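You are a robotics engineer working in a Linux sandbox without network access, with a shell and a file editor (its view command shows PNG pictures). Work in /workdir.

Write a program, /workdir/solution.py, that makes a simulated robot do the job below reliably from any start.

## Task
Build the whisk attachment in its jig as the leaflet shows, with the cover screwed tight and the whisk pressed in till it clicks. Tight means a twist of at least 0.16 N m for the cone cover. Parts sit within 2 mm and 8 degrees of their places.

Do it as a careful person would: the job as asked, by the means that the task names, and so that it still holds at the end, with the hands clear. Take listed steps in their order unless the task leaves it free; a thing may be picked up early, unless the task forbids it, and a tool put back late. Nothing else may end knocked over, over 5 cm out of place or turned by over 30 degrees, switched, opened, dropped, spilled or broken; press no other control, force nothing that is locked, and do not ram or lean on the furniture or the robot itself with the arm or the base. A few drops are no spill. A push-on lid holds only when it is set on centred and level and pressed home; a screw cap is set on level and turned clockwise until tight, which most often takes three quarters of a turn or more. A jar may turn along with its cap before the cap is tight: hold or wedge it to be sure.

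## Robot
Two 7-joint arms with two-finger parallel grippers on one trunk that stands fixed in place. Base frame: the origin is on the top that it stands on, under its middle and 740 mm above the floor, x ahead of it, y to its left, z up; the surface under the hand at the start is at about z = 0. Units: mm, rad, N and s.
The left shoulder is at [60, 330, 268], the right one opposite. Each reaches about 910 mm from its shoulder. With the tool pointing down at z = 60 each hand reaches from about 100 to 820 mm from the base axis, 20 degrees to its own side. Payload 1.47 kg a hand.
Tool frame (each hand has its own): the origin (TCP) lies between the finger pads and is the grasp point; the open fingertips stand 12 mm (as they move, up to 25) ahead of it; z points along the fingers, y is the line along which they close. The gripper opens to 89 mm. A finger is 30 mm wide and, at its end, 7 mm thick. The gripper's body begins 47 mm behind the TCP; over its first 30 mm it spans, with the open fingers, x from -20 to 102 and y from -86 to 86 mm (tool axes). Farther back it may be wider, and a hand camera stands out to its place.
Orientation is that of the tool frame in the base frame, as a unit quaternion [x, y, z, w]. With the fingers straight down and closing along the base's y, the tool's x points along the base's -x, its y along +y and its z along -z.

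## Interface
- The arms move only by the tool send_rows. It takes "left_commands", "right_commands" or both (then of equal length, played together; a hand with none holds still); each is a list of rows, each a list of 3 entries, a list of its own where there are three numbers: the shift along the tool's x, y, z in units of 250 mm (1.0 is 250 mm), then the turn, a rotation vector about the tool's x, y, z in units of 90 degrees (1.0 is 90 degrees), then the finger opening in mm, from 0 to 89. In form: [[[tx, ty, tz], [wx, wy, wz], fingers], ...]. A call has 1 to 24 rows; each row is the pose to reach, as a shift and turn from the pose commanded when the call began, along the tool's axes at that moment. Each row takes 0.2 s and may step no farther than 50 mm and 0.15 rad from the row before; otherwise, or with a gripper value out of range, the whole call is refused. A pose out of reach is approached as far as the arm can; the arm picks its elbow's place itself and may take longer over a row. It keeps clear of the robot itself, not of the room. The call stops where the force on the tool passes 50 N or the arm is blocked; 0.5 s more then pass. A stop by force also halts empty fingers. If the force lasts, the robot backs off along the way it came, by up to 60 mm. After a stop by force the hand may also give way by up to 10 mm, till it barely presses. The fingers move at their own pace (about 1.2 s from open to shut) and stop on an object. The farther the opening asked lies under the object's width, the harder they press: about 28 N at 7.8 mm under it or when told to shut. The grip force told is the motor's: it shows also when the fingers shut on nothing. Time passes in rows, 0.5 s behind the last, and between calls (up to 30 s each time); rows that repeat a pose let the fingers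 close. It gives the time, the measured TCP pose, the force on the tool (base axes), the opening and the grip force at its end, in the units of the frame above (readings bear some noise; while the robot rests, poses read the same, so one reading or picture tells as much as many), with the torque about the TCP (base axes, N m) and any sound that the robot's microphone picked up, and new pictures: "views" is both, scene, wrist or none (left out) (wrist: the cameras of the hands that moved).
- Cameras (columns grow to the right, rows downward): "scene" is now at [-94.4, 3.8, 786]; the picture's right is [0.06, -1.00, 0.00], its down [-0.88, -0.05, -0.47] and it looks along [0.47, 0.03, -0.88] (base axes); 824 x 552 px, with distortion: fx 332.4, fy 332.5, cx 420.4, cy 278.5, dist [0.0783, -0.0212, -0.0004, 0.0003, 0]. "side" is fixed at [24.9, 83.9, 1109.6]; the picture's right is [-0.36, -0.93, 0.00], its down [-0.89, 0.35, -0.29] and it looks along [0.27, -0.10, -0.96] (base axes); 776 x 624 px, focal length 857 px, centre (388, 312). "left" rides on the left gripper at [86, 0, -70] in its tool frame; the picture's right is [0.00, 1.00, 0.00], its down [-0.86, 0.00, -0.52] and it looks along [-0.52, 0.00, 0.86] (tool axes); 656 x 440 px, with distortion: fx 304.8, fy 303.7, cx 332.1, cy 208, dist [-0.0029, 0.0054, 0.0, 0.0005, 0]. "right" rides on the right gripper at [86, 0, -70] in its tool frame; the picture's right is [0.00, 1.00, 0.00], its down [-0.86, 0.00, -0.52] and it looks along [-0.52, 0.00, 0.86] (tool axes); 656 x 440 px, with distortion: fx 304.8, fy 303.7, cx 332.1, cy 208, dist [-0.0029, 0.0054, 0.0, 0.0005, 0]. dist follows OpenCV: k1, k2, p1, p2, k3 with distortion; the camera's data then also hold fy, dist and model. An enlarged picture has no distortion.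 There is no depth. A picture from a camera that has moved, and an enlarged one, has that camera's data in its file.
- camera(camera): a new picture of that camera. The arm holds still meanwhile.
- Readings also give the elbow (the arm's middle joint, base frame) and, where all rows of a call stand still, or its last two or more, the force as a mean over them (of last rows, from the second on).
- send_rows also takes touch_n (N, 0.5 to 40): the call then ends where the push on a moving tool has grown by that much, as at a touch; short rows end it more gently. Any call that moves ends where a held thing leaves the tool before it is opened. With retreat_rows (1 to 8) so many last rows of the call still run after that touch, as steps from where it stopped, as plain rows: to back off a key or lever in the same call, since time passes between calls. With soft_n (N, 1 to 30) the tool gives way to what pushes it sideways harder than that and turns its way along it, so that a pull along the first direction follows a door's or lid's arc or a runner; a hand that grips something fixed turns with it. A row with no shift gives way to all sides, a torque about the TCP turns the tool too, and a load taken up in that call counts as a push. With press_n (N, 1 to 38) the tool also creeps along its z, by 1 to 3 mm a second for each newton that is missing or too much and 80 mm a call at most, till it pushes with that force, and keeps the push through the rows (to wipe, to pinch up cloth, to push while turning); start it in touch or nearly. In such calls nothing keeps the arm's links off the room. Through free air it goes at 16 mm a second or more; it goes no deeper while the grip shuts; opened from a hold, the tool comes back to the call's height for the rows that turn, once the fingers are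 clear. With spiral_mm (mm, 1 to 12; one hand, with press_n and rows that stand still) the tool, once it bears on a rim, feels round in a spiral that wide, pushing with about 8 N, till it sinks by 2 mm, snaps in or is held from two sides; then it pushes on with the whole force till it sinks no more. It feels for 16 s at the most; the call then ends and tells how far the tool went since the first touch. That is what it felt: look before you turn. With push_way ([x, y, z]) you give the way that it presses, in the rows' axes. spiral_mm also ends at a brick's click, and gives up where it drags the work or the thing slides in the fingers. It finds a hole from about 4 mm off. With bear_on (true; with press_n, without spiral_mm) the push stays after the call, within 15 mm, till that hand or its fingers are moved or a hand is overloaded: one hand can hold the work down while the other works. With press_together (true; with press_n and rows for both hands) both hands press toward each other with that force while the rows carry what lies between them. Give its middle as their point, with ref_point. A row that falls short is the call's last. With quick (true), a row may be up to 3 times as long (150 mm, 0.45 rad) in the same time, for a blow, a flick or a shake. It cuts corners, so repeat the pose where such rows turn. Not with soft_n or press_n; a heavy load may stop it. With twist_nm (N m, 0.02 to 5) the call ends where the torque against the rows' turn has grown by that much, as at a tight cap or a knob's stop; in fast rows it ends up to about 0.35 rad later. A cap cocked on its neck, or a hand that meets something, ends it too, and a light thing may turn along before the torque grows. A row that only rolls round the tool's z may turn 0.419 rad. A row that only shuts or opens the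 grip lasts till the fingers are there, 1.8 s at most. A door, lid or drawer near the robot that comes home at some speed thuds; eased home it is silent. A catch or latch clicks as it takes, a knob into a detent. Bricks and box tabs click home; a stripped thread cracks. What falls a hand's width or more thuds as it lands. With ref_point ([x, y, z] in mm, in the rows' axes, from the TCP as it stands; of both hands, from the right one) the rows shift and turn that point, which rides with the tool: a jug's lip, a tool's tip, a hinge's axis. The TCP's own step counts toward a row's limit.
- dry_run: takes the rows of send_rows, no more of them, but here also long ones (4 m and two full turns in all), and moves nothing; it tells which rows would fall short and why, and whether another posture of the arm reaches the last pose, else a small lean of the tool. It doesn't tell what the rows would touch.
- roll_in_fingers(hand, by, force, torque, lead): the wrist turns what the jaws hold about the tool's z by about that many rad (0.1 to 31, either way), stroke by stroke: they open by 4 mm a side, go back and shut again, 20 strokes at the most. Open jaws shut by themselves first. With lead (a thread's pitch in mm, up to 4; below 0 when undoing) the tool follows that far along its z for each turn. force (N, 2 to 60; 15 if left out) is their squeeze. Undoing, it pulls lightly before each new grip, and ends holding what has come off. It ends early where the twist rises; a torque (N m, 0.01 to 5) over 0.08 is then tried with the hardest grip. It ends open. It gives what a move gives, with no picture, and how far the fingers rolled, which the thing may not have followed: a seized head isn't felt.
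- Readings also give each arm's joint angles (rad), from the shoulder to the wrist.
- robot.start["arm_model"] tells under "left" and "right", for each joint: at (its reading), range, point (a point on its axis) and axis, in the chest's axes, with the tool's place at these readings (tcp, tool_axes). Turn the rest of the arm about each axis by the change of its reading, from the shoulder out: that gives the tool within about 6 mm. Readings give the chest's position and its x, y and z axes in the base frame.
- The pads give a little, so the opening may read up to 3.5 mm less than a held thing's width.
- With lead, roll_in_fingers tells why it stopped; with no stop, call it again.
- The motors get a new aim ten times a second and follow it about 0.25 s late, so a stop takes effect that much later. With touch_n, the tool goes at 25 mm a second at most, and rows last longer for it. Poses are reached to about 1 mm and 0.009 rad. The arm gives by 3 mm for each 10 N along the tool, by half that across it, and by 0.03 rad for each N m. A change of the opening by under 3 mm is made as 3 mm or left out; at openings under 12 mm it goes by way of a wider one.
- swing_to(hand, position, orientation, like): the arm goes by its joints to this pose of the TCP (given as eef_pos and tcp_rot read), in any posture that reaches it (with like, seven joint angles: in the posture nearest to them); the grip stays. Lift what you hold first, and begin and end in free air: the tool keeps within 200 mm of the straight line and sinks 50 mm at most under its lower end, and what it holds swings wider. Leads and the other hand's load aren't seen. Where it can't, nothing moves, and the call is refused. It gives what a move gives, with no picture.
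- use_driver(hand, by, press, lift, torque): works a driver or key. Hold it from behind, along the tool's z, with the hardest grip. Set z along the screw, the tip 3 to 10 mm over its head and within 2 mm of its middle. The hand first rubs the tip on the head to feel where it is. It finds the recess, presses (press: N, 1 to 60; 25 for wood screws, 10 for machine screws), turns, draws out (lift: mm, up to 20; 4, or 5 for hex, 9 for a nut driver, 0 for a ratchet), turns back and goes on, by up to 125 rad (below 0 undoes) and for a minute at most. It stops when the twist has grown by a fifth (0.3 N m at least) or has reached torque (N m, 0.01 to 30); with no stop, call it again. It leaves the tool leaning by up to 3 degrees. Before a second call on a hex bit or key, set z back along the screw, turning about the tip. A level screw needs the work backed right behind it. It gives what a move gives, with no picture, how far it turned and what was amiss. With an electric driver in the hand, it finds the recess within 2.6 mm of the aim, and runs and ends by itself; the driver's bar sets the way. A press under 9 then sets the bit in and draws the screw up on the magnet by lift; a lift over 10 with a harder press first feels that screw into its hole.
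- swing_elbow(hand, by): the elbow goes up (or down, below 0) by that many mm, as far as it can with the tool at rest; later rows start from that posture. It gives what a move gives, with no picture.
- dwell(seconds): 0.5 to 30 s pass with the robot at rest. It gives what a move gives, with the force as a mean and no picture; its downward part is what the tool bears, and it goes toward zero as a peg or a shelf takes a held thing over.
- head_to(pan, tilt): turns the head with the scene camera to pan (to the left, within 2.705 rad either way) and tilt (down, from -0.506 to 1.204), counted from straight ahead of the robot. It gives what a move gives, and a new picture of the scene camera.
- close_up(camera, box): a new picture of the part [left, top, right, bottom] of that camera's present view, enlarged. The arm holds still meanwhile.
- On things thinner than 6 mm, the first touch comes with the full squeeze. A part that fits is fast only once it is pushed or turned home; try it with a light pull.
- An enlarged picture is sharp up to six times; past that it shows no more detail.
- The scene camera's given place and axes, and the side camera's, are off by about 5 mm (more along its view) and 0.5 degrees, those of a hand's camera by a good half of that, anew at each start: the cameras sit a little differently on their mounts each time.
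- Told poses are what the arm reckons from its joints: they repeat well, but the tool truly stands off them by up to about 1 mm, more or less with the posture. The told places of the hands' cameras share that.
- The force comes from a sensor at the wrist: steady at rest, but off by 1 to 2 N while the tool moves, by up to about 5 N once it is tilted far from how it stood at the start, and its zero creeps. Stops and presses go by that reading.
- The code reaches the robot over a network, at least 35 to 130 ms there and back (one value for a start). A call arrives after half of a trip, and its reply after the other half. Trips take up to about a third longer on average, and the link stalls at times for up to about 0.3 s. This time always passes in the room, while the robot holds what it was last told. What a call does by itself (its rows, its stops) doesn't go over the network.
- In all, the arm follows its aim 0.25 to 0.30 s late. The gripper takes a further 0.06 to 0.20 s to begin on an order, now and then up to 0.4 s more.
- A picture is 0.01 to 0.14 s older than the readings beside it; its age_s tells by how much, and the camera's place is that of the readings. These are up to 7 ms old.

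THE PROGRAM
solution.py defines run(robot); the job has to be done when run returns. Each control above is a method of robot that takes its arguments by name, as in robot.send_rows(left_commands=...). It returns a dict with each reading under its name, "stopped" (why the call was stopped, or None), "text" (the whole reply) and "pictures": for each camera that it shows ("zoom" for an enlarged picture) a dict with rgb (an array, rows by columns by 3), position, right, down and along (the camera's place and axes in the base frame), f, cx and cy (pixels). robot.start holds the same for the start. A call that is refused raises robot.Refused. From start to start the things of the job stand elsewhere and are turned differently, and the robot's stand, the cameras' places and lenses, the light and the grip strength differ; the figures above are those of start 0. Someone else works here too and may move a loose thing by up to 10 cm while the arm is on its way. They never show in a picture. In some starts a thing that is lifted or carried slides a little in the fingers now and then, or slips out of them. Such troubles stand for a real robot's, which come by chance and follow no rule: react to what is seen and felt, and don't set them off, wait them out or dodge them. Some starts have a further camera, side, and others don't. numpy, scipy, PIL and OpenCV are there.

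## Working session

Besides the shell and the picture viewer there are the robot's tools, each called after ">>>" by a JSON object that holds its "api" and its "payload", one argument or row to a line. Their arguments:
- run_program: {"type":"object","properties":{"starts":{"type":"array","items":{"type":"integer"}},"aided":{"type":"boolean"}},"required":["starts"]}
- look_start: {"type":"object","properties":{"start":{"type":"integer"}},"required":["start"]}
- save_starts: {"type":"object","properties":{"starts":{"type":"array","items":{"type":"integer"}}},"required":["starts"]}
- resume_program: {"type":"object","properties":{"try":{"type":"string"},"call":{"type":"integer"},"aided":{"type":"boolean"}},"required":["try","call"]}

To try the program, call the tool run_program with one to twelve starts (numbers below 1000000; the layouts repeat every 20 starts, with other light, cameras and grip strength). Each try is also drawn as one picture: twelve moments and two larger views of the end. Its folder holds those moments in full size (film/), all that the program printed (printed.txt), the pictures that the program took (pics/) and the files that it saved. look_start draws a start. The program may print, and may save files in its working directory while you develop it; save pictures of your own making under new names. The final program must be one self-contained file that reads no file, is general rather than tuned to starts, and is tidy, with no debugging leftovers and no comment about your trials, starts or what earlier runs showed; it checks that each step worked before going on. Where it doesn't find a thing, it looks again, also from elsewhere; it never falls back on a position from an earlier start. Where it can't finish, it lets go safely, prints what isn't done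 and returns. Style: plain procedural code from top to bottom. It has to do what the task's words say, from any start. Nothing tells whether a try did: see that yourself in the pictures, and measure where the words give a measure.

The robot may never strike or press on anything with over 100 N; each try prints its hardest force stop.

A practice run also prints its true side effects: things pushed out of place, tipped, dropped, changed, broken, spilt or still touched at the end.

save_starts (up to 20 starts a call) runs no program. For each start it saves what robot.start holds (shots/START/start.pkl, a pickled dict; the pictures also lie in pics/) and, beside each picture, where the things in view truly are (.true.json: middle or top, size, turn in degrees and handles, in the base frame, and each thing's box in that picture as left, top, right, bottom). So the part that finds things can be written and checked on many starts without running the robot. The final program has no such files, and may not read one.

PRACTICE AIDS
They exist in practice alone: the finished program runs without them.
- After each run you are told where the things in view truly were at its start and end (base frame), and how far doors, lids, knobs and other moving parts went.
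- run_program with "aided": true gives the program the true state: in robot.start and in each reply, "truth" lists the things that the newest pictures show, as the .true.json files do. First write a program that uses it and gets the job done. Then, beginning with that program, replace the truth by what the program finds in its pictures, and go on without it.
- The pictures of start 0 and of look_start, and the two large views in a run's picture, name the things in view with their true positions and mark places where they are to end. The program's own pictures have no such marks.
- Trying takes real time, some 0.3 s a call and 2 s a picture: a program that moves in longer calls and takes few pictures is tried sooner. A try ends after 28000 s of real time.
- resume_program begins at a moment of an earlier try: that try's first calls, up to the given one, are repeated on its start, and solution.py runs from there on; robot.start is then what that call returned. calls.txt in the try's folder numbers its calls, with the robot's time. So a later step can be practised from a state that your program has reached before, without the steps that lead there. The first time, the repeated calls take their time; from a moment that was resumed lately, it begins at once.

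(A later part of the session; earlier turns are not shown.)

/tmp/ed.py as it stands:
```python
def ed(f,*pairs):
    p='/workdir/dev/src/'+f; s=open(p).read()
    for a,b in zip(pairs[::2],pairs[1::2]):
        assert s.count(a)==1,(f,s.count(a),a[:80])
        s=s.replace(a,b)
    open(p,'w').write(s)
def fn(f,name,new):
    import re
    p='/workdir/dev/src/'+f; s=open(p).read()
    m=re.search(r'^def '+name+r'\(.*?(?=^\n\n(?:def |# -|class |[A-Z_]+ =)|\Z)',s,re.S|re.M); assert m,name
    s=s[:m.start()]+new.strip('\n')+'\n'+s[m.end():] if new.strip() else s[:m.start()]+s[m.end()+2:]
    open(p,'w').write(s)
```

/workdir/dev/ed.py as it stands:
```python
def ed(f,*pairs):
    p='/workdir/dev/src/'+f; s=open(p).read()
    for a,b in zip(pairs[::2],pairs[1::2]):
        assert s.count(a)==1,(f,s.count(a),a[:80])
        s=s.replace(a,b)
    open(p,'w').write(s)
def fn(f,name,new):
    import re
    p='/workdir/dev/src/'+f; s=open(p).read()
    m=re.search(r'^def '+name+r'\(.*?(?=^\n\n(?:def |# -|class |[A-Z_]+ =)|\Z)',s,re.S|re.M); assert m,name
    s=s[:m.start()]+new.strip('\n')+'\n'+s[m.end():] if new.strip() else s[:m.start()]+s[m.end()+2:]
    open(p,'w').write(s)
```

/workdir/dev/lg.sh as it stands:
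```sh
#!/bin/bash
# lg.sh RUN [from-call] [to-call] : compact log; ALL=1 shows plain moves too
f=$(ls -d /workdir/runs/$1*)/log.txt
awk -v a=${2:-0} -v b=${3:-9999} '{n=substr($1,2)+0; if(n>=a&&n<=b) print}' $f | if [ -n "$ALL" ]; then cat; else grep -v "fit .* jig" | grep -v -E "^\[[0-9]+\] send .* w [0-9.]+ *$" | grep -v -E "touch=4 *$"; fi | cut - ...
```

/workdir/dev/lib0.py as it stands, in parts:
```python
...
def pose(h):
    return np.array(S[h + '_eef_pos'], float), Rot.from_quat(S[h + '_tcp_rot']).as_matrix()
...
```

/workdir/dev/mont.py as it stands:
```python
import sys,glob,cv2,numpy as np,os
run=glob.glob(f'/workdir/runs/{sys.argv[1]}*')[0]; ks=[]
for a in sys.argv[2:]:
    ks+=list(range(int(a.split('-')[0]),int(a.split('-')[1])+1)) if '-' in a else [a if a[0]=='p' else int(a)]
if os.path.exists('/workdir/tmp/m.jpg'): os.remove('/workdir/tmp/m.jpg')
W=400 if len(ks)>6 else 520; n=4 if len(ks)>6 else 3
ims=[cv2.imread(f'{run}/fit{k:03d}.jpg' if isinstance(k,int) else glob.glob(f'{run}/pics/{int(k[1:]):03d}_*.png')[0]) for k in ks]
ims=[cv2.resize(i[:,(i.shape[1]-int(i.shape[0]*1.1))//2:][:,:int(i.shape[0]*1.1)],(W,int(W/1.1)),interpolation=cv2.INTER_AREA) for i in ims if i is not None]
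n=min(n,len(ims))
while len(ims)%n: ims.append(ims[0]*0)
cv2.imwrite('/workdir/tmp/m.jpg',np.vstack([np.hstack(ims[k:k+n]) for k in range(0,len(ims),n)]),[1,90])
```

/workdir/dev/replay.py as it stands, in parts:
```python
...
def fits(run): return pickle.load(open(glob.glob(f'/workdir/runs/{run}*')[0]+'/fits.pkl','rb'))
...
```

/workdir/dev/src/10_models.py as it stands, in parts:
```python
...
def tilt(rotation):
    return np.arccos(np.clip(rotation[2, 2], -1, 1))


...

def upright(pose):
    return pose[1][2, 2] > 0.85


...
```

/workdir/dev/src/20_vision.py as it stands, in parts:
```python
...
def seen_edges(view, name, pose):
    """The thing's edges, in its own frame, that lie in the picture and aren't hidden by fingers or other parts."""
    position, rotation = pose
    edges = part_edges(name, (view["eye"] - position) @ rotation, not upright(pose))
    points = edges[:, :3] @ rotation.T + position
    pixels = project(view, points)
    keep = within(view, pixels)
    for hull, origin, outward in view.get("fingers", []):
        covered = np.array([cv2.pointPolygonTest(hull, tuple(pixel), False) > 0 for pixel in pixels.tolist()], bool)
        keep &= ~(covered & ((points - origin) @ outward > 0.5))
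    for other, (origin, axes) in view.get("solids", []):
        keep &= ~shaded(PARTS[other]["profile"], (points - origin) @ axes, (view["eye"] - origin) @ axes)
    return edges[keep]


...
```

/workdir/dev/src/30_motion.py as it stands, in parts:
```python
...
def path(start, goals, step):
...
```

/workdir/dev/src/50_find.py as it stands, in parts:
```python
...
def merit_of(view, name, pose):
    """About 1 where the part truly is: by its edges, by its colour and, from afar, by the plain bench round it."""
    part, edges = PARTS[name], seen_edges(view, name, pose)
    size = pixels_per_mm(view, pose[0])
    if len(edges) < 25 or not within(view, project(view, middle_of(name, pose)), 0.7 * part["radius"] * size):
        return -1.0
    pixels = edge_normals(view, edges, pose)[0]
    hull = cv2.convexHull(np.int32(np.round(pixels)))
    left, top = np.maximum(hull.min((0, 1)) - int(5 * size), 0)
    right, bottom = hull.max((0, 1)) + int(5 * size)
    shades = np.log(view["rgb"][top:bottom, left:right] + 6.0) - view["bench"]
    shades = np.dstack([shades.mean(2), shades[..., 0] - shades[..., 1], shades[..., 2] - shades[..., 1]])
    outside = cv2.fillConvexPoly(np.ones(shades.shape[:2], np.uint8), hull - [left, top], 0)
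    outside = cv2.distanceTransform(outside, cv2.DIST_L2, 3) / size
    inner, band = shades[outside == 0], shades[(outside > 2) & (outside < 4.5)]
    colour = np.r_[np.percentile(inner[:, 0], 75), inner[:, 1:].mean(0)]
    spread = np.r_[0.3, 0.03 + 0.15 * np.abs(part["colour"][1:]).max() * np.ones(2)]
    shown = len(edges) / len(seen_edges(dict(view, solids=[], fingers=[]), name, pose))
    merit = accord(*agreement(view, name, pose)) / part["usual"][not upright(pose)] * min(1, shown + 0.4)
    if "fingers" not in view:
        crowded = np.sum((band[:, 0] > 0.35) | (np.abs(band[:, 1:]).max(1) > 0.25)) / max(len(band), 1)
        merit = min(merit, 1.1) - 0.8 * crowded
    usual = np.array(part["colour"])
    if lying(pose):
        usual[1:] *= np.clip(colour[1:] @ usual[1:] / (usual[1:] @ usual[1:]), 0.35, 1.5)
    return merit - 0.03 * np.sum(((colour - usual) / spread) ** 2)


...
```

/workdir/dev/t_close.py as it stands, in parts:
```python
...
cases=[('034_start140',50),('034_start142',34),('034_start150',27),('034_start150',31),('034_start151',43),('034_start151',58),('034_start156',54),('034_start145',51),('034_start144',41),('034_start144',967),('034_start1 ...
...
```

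```bash
cd /workdir; f() { ALL=1 W=330 dev/lg.sh 048_start$1 $2 $3 | sed 's/ q .* g / g /' | grep -v -E "swin|head r" | awk '!/ (srch|fit) [0-9]/ || $NF>0.6' | sed 's/NOTED \([0-9]*s\).*; \([^;]*\)$/NOTED \1 ... \2/' | cut -c1-200; echo; }; grep -E "TROUBLE|DROPPED" runs/048_start204/log.txt | cut -c1-150; f 204 215 393
```

```text
[56] TROUBLE the bush slipped out of the fingers
[129] DROPPED planet row 1 of 5 [380.5, 12.6, 87.0] w 0.0 None
[129] TROUBLE the planet slipped out of the fingers
[144] TROUBLE no hand reaches the planet
[215] TROUBLE the fingers have no room at the planet
[250] TROUBLE the fingers didn't get down to the planet
[281] TROUBLE the fingers have no room at the planet
[328] TROUBLE the fingers didn't get down to the planet
[393] TROUBLE the fingers have no room at the planet
[215]   srch 73 planet 511.0 103.5 2.1 y-49.6 t15.5 s 1.03
[215]   srch 75 planet 522.2 91.2 7.6 y132.2 t91.1 s 1.01
[215] TROUBLE the fingers have no room at the planet
[215] MARK trouble
[215] >> survey
[217] send r 497.0 351.3 -449.8 310.7 y-73.7 l0.0 F 0.1 0.3 0.5 T 0.0 g 0.1 w 28.7  
[218] send r 497.9 330.5 -459.5 320.0 y-74.4 l0.0 F 0.3 -0.6 0.2 T 0.0 g 0.1 w 28.7  
[228] NOTED 31s ... planet 510 91 T59 MISSING []
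[228] >> take planet
[229] dry every row is in reach
[230] send l 541.6 501.9 83.9 70.0 y41.4 l-8.4 F 1.4 0.2 -0.3 T 0.01 g 0.1 w 21.9  
[231] send l 542.8 503.5 85.0 69.5 y41.3 l-8.7 F 1.5 0.3 -0.3 T 0.0 g 0.1 w 21.9  
[232]   srch 79 planet 521.3 88.6 7.5 y131.4 t90.0 s 1.47
[233] send l 548.0 330.6 460.2 319.8 y74.3 l-0.1 F 1.8 0.2 -0.3 T -0.02 g 0.1 w 21.9  
[234] dry every row is in reach
[235] send r 553.2 516.9 73.8 128.9 y-52.0 l-6.2 F 0.6 -0.7 0.2 T 0.0 g 0.1 w 21.9  
[236] send r 554.6 508.3 102.5 72.5 y-48.7 l-8.3 F -0.1 -0.6 0.0 T 0.01 g 0.0 w 21.9  
[237]   srch 81 planet 510.8 103.7 2.2 y-45.1 t16.7 s 0.96
[237]   srch 82 planet 521.3 96.6 5.5 y-40.9 t45.3 s 0.63
[237]   srch 83 planet 515.4 98.9 7.4 y-47.7 t88.9 s 1.02
[238] send r 561.2 352.2 -449.9 309.0 y-73.5 l0.1 F 0.1 -0.7 0.5 T 0.0 g 0.0 w 21.9  
[239] send r 562.1 329.8 -459.5 320.6 y-74.5 l-0.4 F -0.2 -0.3 0.3 T 0.0 g 0.1 w 21.9  
[240] dry every row is in reach
[241] send l 567.2 527.3 86.5 186.4 y132.5 l-8.6 F 1.4 -0.1 -0.2 T 0.0 g 0.1 w 28.7  
[242] send l 568.2 528.5 85.8 187.6 y132.3 l-8.7 F 1.5 0.8 -0.5 T 0.03 g 0.1 w 28.7  
[243]   srch 87 planet 523.2 88.8 7.7 y134.2 t86.6 s 0.7
[243]   fit 92 planet 522.7 89.0 6.8 y131.9 t90.1 s 0.82
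[243]   fit 93 planet 522.7 89.0 6.7 y131.9 t90.1 s 0.85
[244] send l 574.6 329.2 459.8 318.3 y74.5 l0.1 F 1.3 0.3 -0.4 T -0.01 g 0.1 w 28.7  
[245] send l 575.4 330.5 460.5 320.3 y74.6 l0.1 F 1.2 0.5 0.0 T -0.02 g 0.1 w 28.7  
[246] send r 580.4 513.8 100.1 138.4 y-48.3 l0.0 F 0.3 -0.7 0.4 T 0.0 g 0.0 w 21.9  
[247] send r 581.8 512.1 101.0 75.5 y-48.2 l0.5 F -0.1 -0.3 0.2 T 0.01 g 0.1 w 21.9  
[248]   srch 95 planet 510.0 105.0 3.8 y-45.8 t29.3 s 0.84
[248]   srch 96 planet 520.5 97.4 6.1 y-44.0 t52.2 s 0.72
[248]   srch 97 planet 522.5 91.2 7.9 y132.3 t92.3 s 1.04
[249] send r 583.8 512.1 102.2 68.7 y-47.5 l-0.2 F 0.1 -0.6 0.0 T 0.0 g 0.1 w 21.9  
[250] send r 586.0 511.8 102.7 41.6 y-47.5 l-0.2 F -1.0 0.0 0.5 T 0.01 g 0.1 w 21.6 touch=4 stopped in row 8 (right hand): TOUCH
[250] TROUBLE the fingers didn't get down to the planet
[250] MARK trouble
[250] >> survey
[252] send r 593.2 348.0 -451.3 304.1 y-73.3 l0.2 F 0.0 -1.1 -0.2 T 0.01 g 0.0 w 21.9  
[253] send r 594.2 331.4 -459.5 319.8 y-74.6 l-0.0 F 0.0 -0.3 0.1 T -0.01 g 0.1 w 21.9  
[263] NOTED 31s ... planet 509 92 T61 MISSING []
[263] >> take planet
[264] dry every row is in reach
[265] send l 639.1 509.3 93.7 71.1 y127.0 l46.0 F 1.2 0.4 -0.5 T -0.15 g 0.0 w 21.9  
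[266] send l 640.0 506.6 94.5 71.1 y127.2 l46.0 F 1.3 0.4 0.1 T -0.16 g 0.0 w 21.9  
[267]   srch 101 planet 514.7 98.0 7.7 y-48.1 t90.0 s 1.37
[268] dry every row is in reach
[269] send l 646.6 469.3 105.5 105.4 y64.6 l-0.5 F 1.1 0.2 -0.2 T -0.01 g 0.0 w 16.8  
[270] send l 649.0 508.4 85.1 72.2 y41.8 l-8.4 F 1.6 0.3 -0.4 T -0.01 g 0.0 w 16.8  
[271]   srch 105 planet 521.3 88.8 7.5 y132.6 t89.9 s 1.44
[272] send l 654.3 329.8 460.5 320.1 y74.6 l0.1 F 1.3 -0.2 -0.4 T -0.03 g 0.0 w 16.8  
[273] dry every row is in reach
[274] send r 660.2 516.8 73.0 116.0 y-50.8 l-5.7 F -0.1 -0.5 0.0 T 0.01 g 0.1 w 21.9  
[275] send r 662.3 509.3 102.8 71.6 y-47.6 l-8.6 F -0.1 -0.3 0.0 T 0.01 g 0.0 w 21.9  
[276]   srch 107 planet 510.5 103.4 2.2 y-45.8 t16.7 s 0.92
[276]   srch 109 planet 515.1 98.6 7.4 y-47.9 t88.9 s 1.03
[277] send r 668.9 351.0 -450.5 308.4 y-73.5 l0.0 F -0.4 -0.6 0.6 T 0.0 g 0.2 w 21.9  
[278] send r 669.9 330.5 -460.6 320.2 y-74.8 l0.2 F 0.2 -0.8 0.1 T 0.01 g 0.0 w 21.9  
[279] dry every row is in reach
[280] send l 674.2 508.3 86.0 72.1 y42.2 l-8.4 F 1.1 -0.1 -0.3 T 0.0 g 0.1 w 16.8  
[281]   srch 113 planet 521.8 89.0 7.6 y132.6 t90.0 s 1.38
[281] TROUBLE the fingers have no room at the planet
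[281] MARK trouble
[281] >> survey
[282] send l 679.0 329.9 459.6 321.1 y74.5 l-0.3 F 1.3 0.0 -0.5 T -0.01 g 0.0 w 16.8  
[293] NOTED 27s ... bearing 563 -258 MISSING ['planet']
[293] >> take whisk
[294] send r 725.0 366.7 -165.6 96.2 y-150.8 l-0.1 F 0.2 -0.6 0.7 T 0.0 g 0.1 w 28.1  
[295] send r 725.7 365.5 -167.2 95.9 y-150.3 l0.4 F 0.1 -0.9 0.5 T 0.01 g 0.1 w 28.1  
[296]   srchw 336.9 -177.7 5.5 y28.0 t82.6 1.14
[297] send r 727.3 362.2 -163.6 67.1 y-152.3 l-0.5 F 0.0 -0.9 1.0 T 0.01 g 0.0 w 28.1  
[298] send r 729.7 363.5 -163.3 27.2 y-152.2 l0.2 F -0.4 -0.5 0.3 T 0.01 g 0.1 w 28.1 touch=4 
[299] send r 731.2 363.4 -163.5 27.2 y-152.2 l0.2 F -0.4 -0.6 0.3 T 0.0 g 28.2 w 13.9  
[299] >> put_down right
[300] send r 732.8 363.1 -163.8 51.9 y-152.2 l0.1 F 0.2 -0.5 0.4 T 0.0 g 28.1 w 13.9  
[301] send r 737.4 312.1 -129.9 46.3 y-41.8 l0.0 F 0.2 -0.9 -0.1 T 0.0 g 27.6 w 13.9  
[302] send r 739.9 311.8 -129.2 27.4 y-41.8 l0.1 F 0.3 -0.9 1.8 T 0.01 g 27.4 w 13.9 touch=3 stopped in row 10 (right hand): TOUCH
[303] send r 741.0 311.8 -129.2 27.4 y-41.8 l0.3 F 0.3 -0.9 0.8 T 0.01 g 0.0 w 18.4  
[304] send r 741.8 312.0 -129.7 35.1 y-41.8 l0.1 F 0.1 -0.7 0.4 T 0.0 g 0.1 w 18.4  
[305] send r 742.8 312.0 -129.7 35.0 y-41.8 l0.1 F 0.3 -0.7 0.4 T 0.0 g 0.1 w 23.6  
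[305] MARK 6 fitted
[305] >> survey
[307] send r 748.3 332.1 -458.6 321.5 y-74.2 l-0.2 F 0.3 -0.8 0.7 T 0.0 g 0.0 w 23.6  
[308] send r 749.1 330.4 -460.0 319.2 y-74.7 l0.1 F 0.0 -0.4 0.7 T 0.0 g 0.1 w 23.6  
[318] NOTED 30s ... planet 510 92 T61 MISSING []
[318] >> take planet
[319] dry every row is in reach
[320] send l 794.3 507.5 95.2 70.4 y129.4 l45.7 F 1.2 0.2 0.2 T -0.12 g 0.0 w 21.9  
[321] send l 795.2 507.8 94.2 70.7 y130.0 l46.0 F 1.0 0.0 0.0 T -0.11 g 0.0 w 21.9  
[322]   srch 118 planet 514.6 97.9 8.3 y-47.8 t93.4 s 1.43
[323] dry every row is in reach
[324] send l 801.8 467.1 103.4 105.0 y65.1 l-0.3 F 1.2 0.1 -0.3 T -0.02 g 0.2 w 16.8  
[325] send l 804.1 509.0 85.0 72.8 y42.4 l-8.3 F 1.5 0.0 0.1 T 0.01 g 0.0 w 16.8  
[326]   srch 122 planet 514.5 96.5 7.7 y-47.1 t91.1 s 1.35
[327] send l 806.2 508.0 84.4 64.9 y42.4 l-8.7 F 1.0 -0.2 0.1 T 0.0 g 0.1 w 16.8  
[328] send l 808.6 508.9 84.7 34.3 y43.2 l-8.9 F 0.1 0.4 0.2 T 0.03 g 0.1 w 16.8 touch=4 stopped in row 8 (left hand): TOUCH
[328] TROUBLE the fingers didn't get down to the planet
[328] MARK trouble
[328] >> survey
[329] send l 812.6 331.4 461.3 319.0 y74.2 l0.2 F 1.4 -0.2 -0.2 T -0.02 g 0.0 w 16.8  
[340] NOTED 24s ... bearing 563 -258 MISSING ['planet']
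[340] >> look_around planet
[341] send l 854.3 311.6 141.0 267.1 y160.5 l-0.1 F 1.0 -0.2 -0.2 T -0.02 g 0.0 w 88.7  
[342] send l 857.0 230.7 59.7 250.6 y-171.1 l-0.4 F 1.3 0.1 0.1 T -0.01 g 0.0 w 88.7  
[349] NOTED 8s  MISSING ['planet']
[350] send l 871.8 363.3 356.8 302.2 y103.3 l0.1 F 0.9 0.0 0.0 T -0.02 g 0.0 w 88.7  
[351] send l 873.9 329.5 460.1 319.8 y74.6 l-0.0 F 1.3 -0.1 0.2 T -0.01 g 0.0 w 88.7  
[352] send r 879.0 311.9 -140.7 266.6 y-160.4 l0.3 F 0.8 -1.1 0.5 T 0.01 g 0.1 w 88.7  
[353] send r 881.7 230.9 -60.3 250.9 y170.8 l-0.1 F 0.7 -1.0 0.6 T 0.01 g 0.0 w 88.7  
[360] NOTED 6s  MISSING ['planet']
[361] send r 894.6 363.6 -355.9 302.8 y-103.3 l0.2 F 0.7 -0.9 0.5 T 0.01 g 0.1 w 88.7  
[362] send r 896.8 329.7 -460.0 320.2 y-74.3 l-0.4 F 0.7 -1.0 0.5 T 0.01 g 0.1 w 88.7  
[363] send l 900.2 419.8 169.9 250.0 y68.8 l0.0 F 1.3 0.2 0.2 T -0.02 g 0.1 w 88.7  
[370] NOTED 4s planet 514 97 T90 MISSING []
[370] MARK 6 fitted
[370] >> take planet
[371] send l 909.0 330.2 460.4 319.5 y74.5 l0.1 F 1.4 0.2 0.1 T -0.01 g 0.1 w 88.7  
[372] dry every row is in reach
[373] send r 914.0 515.8 73.4 149.8 y-51.5 l-5.8 F 1.0 -0.8 1.0 T 0.0 g 0.0 w 21.6  
[374] send r 915.6 508.1 103.1 72.1 y-47.8 l-8.6 F 0.9 -0.7 0.2 T 0.0 g 0.1 w 21.6  
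[375]   srch 124 planet 510.9 103.4 1.8 y-48.3 t13.2 s 1.01
[375]   srch 125 planet 516.9 96.2 6.0 y-34.5 t51.0 s 0.67
[375]   srch 126 planet 521.9 91.5 7.6 y132.1 t91.1 s 0.98
[376] send r 922.2 350.0 -450.1 308.8 y-73.8 l0.1 F 0.5 -0.7 0.4 T 0.0 g 0.1 w 21.6  
[377] send r 923.2 330.3 -459.8 320.0 y-74.3 l0.1 F 0.8 -1.2 0.6 T 0.0 g 0.0 w 21.6  
[378] dry every row is in reach
[379] send l 928.3 494.5 138.8 104.9 y137.3 l47.4 F 1.6 0.8 -0.3 T -0.19 g 0.1 w 28.1  
[380] send l 929.6 501.2 111.9 63.6 y135.4 l54.3 F 1.2 0.4 0.2 T -0.14 g 0.1 w 28.1  
[381]   srch 130 planet 521.9 90.4 9.1 y130.1 t98.0 s 1.14
[382] send l 936.3 335.3 451.7 308.3 y79.7 l0.1 F 1.2 0.0 0.1 T -0.01 g 0.0 w 28.1  
[383] send l 937.2 330.0 460.4 320.5 y74.6 l-0.0 F 1.3 0.3 -0.4 T -0.01 g 0.1 w 28.1  
[384] dry every row is in reach
[385] send r 943.1 518.8 75.1 114.0 y-53.3 l-5.9 F 0.5 -0.9 0.2 T 0.0 g 0.0 w 21.6  
[386] send r 945.2 510.7 103.9 71.7 y-49.8 l-8.9 F 0.7 -0.7 0.2 T 0.0 g 0.0 w 21.6  
[387]   srch 132 planet 511.8 103.4 1.6 y-49.1 t12.1 s 1.07
[387]   srch 134 planet 522.3 91.6 7.6 y132.2 t91.1 s 0.98
[388] send r 951.7 350.1 -450.4 307.9 y-74.0 l0.1 F 0.7 -0.8 0.5 T 0.0 g 0.1 w 21.6  
[389] send r 952.6 330.0 -459.3 319.8 y-74.4 l0.1 F 0.6 -0.8 0.1 T 0.0 g 0.1 w 21.6  
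[390] dry every row is in reach
[391] send l 958.0 494.5 138.1 105.0 y136.5 l47.4 F 1.4 0.4 0.3 T -0.14 g 0.0 w 28.1  
[392] send l 959.3 503.7 111.8 63.8 y134.3 l54.4 F 1.7 0.5 0.5 T -0.19 g 0.0 w 28.1  
[393]   srch 138 planet 515.2 97.5 7.6 y-47.4 t82.0 s 1.19
[393] TROUBLE the fingers have no room at the planet
[393] MARK trouble
```

```bash
cd /workdir; python dev/mont.py 048_start204 79 81 83 93 122 132; ls runs/048_start204/wide*.jpg | tr '\n' ' '
```

```text
runs/048_start204/wide0031.jpg runs/048_start204/wide0069.jpg runs/048_start204/wide0142.jpg runs/048_start204/wide0156.jpg runs/048_start204/wide0198.jpg runs/048_start204/wide0228.jpg runs/048_start204/wide0263.jpg runs/048_start204/wide0293.jpg runs/048_start204/wide0318.jpg runs/048_start204/wide0340.jpg runs/048_start204/wide0349.jpg runs/048_start204/wide0360.jpg runs/048_start204/wide0370.jpg 
```

View /workdir/tmp/m.jpg

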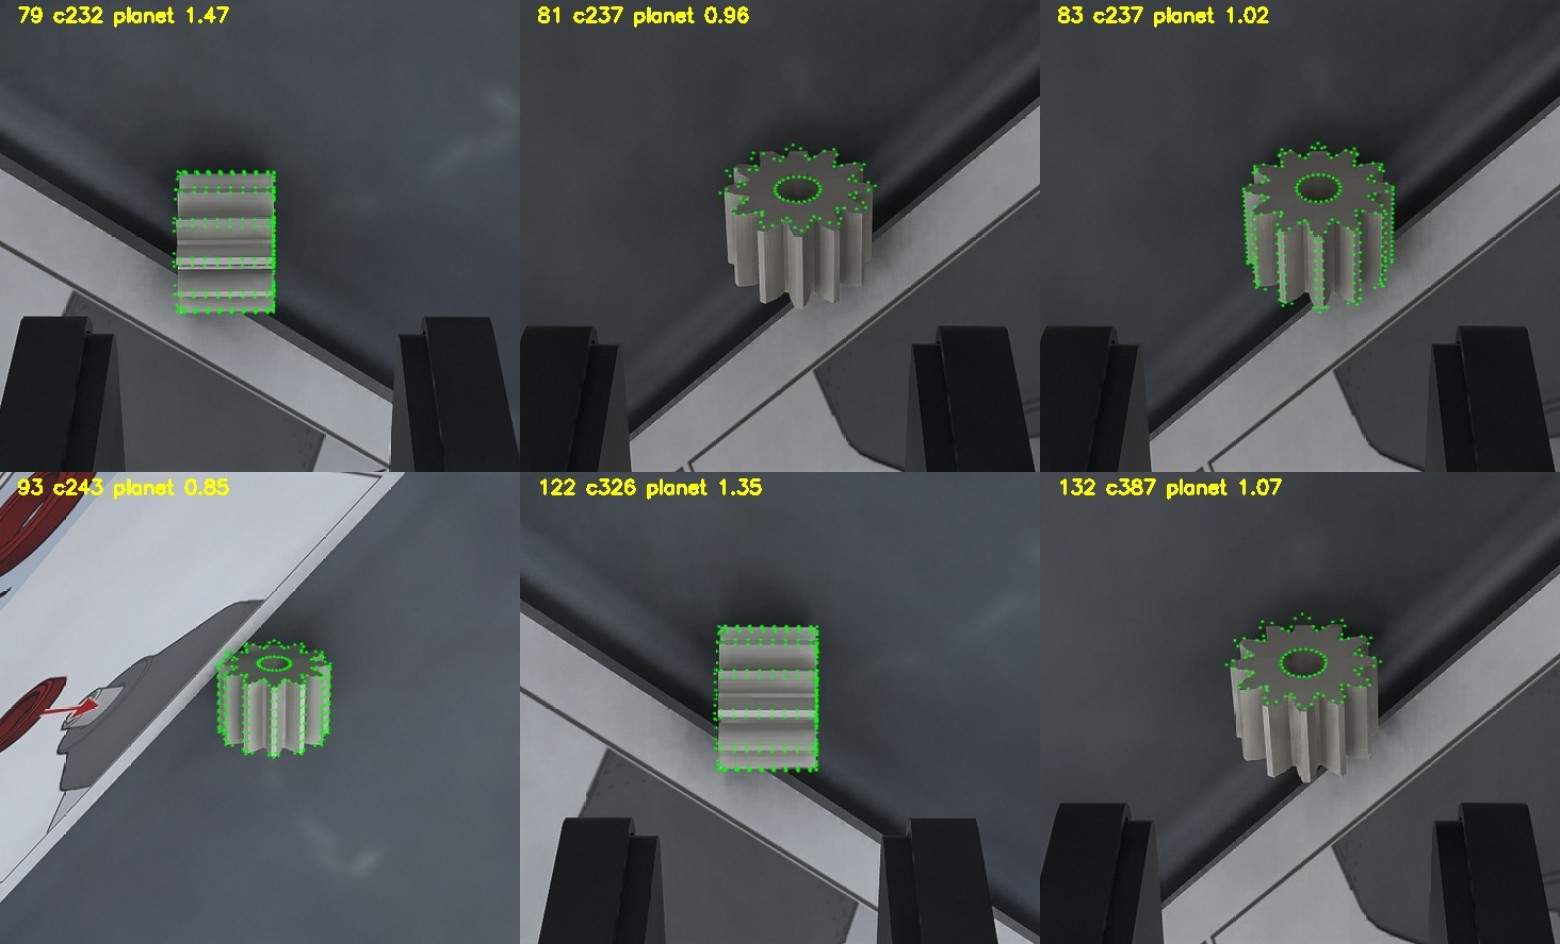

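```bash
cd /workdir; export OMP_NUM_THREADS=1; cat > tmp/e.py <<'E'
import sys; sys.path.insert(0,'dev')
from ed import ed, fn
ed('10_models.py','''def upright(pose):
''','''def standing(pose):
    return pose[1][2, 2] > 0.985


def upright(pose):
''')
ed('20_vision.py','(view["eye"] - position) @ rotation, not upright(pose))','(view["eye"] - position) @ rotation, not standing(pose))')
ed('50_find.py','part["usual"][not upright(pose)]','part["usual"][not standing(pose)]')
E
cp -r dev/src dev/src_bak9; cat dev/t_close.py; cat > tmp/t.py <<'E'
import sys; sys.path.insert(0,'dev')
exec(open('dev/replay.py').read())
import glob,os,re
# all close searches of gears in harness runs whose best result was not standing
out=[]
for d in sorted(glob.glob('runs/04[1-8]_*')):
    run=os.path.basename(d)
    try: F=fits(run)
    except Exception: continue
    by={}
    for r in F:
        if r['name'] in('planet','sun pinion','ring gear') and len(r['a'])==3 and isinstance(r['a'][0],np.ndarray): by.setdefault((r['view']['call'],r['name']),[]).append(r)
    for (c,n),rs in by.items():
        b=max(rs,key=lambda r:r['share']); pr=[r for r in rs if 0.17<tilt(r['out'][1])<0.56 and r['share']>0.6]
        if pr and len(rs)<8: out.append((run,c,n,[r['k'] for r in rs],b['k']))
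pickle.dump(out,open('tmp/cases.pkl','wb')); print(len(out))
for o in out: print(o)
E
python tmp/t.py
```

```text
exec(open('/workdir/dev/replay.py').read())
cases=[('034_start140',50),('034_start142',34),('034_start150',27),('034_start150',31),('034_start151',43),('034_start151',58),('034_start156',54),('034_start145',51),('034_start144',41),('034_start144',967),('034_start150',787),('034_start155',970),('034_start155',805),('034_start156',213),('034_start150',170),('034_start141',110),('034_start156',119),('034_start156',121)]
state.update(fitted=[],loose=[]); ims=[]
for run,k in cases:
    v,r=load(run,k); name=r['name']; c=middle_of(name,r['out']); t=time.time()
    spot=np.r_[c[:2],76 if k in(119,121) else 0]
    m,p=search_closely(v,name,[spot],14); print(run,k,name,round(m,2),P_(p),round(time.time()-t,1))
    ims.append(crop(v,name,p,PARTS[name]['radius']+15,f"{run[-3:]} {k} {m:.2f} t{np.degrees(tilt(p[1])):.0f}",260))
grid(ims,6)
21
('047_start208', 241, 'ring gear', [64, 65, 66, 67], 65)
('047_start208', 243, 'ring gear', [68, 69, 70, 71], 69)
('047_start209', 187, 'ring gear', [58, 59, 60, 61], 59)
('047_start209', 189, 'ring gear', [62, 63, 64, 65], 63)
('047_start212', 218, 'planet', [68, 69, 70, 71], 71)
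('047_start212', 221, 'planet', [72, 73, 74, 75], 75)
('047_start212', 239, 'planet', [86, 87, 88, 89], 87)
('047_start212', 261, 'planet', [98, 99, 100, 101], 99)
('047_start212', 283, 'planet', [116, 117, 118, 119], 119)
('048_start204', 205, 'planet', [64, 65, 66, 67], 67)
('048_start204', 215, 'planet', [72, 73, 74, 75], 73)
('048_start204', 237, 'planet', [80, 81, 82, 83], 83)
('048_start204', 248, 'planet', [94, 95, 96, 97], 97)
('048_start204', 276, 'planet', [106, 107, 108, 109], 109)
('048_start204', 375, 'planet', [123, 124, 125, 126], 124)
('048_start204', 387, 'planet', [131, 132, 133, 134], 132)
('048_start211', 199, 'planet', [57, 58, 59, 60], 60)
('048_start211', 205, 'planet', [61, 62, 63, 64], 64)
('048_start211', 231, 'planet', [73, 74, 75, 76], 76)
('048_start211', 237, 'planet', [77, 78, 79, 80], 80)
('048_start214', 259, 'planet', [79, 80, 81, 82], 82)
```

```bash
cd /workdir && ls dev dev/src tmp | head -100 && wc -l dev/src/*.py && cat tmp/e.py
```

```text
dev:
build.py
cal0.py
cal1.py
dataset.py
debug.py
drops.py
e1.py
e2.py
e3.py
e4.py
ed.py
geo.py
kin.py
lg.sh
lib0.py
lint.py
mock.py
mock_extra.py
mont.py
overview.py
prof.py
refine.py
refine2.py
replay.py
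show.py
src
src_bak1
src_bak2
src_bak3
src_bak4
src_bak5
src_bak6
src_bak7
src_bak8
src_bak9
story.sh
sv.py
t_close.py
t_scene.py
t_whisk.py
t_wide.py
truth.py
vis0.py
wh.py
x1.py
x10.py
x11.py
x12.py
x13.py
x14.py
x2.py
x3.py
x4.py
x5.py
x6.py
x7.py
x8.py
x9.py

dev/src:
10_models.py
20_vision.py
30_motion.py
40_room.py
50_find.py
60_steps.py
70_job.py

tmp:
V.pkl
V2.pkl
a.png
a.py
a.txt
b.png
cal.py
cases.pkl
ds.pkl
e.py
g.jpg
g.png
g.py
g2.py
m.jpg
m1.jpg
m2.jpg
mock
mock0.txt
mock1.txt
mock10.txt
mock11.txt
mock12.txt
mock13.txt
mock14.txt
mock15.txt
mock16.txt
mock17.txt
mock18.txt
mock19.txt
   282 dev/src/10_models.py
   195 dev/src/20_vision.py
   148 dev/src/30_motion.py
   188 dev/src/40_room.py
   458 dev/src/50_find.py
   642 dev/src/60_steps.py
   103 dev/src/70_job.py
  2016 total
import sys; sys.path.insert(0,'dev')
from ed import ed, fn
ed('10_models.py','''def upright(pose):
''','''def standing(pose):
    return pose[1][2, 2] > 0.985


def upright(pose):
''')
ed('20_vision.py','(view["eye"] - position) @ rotation, not upright(pose))','(view["eye"] - position) @ rotation, not standing(pose))')
ed('50_find.py','part["usual"][not upright(pose)]','part["usual"][not standing(pose)]')
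```

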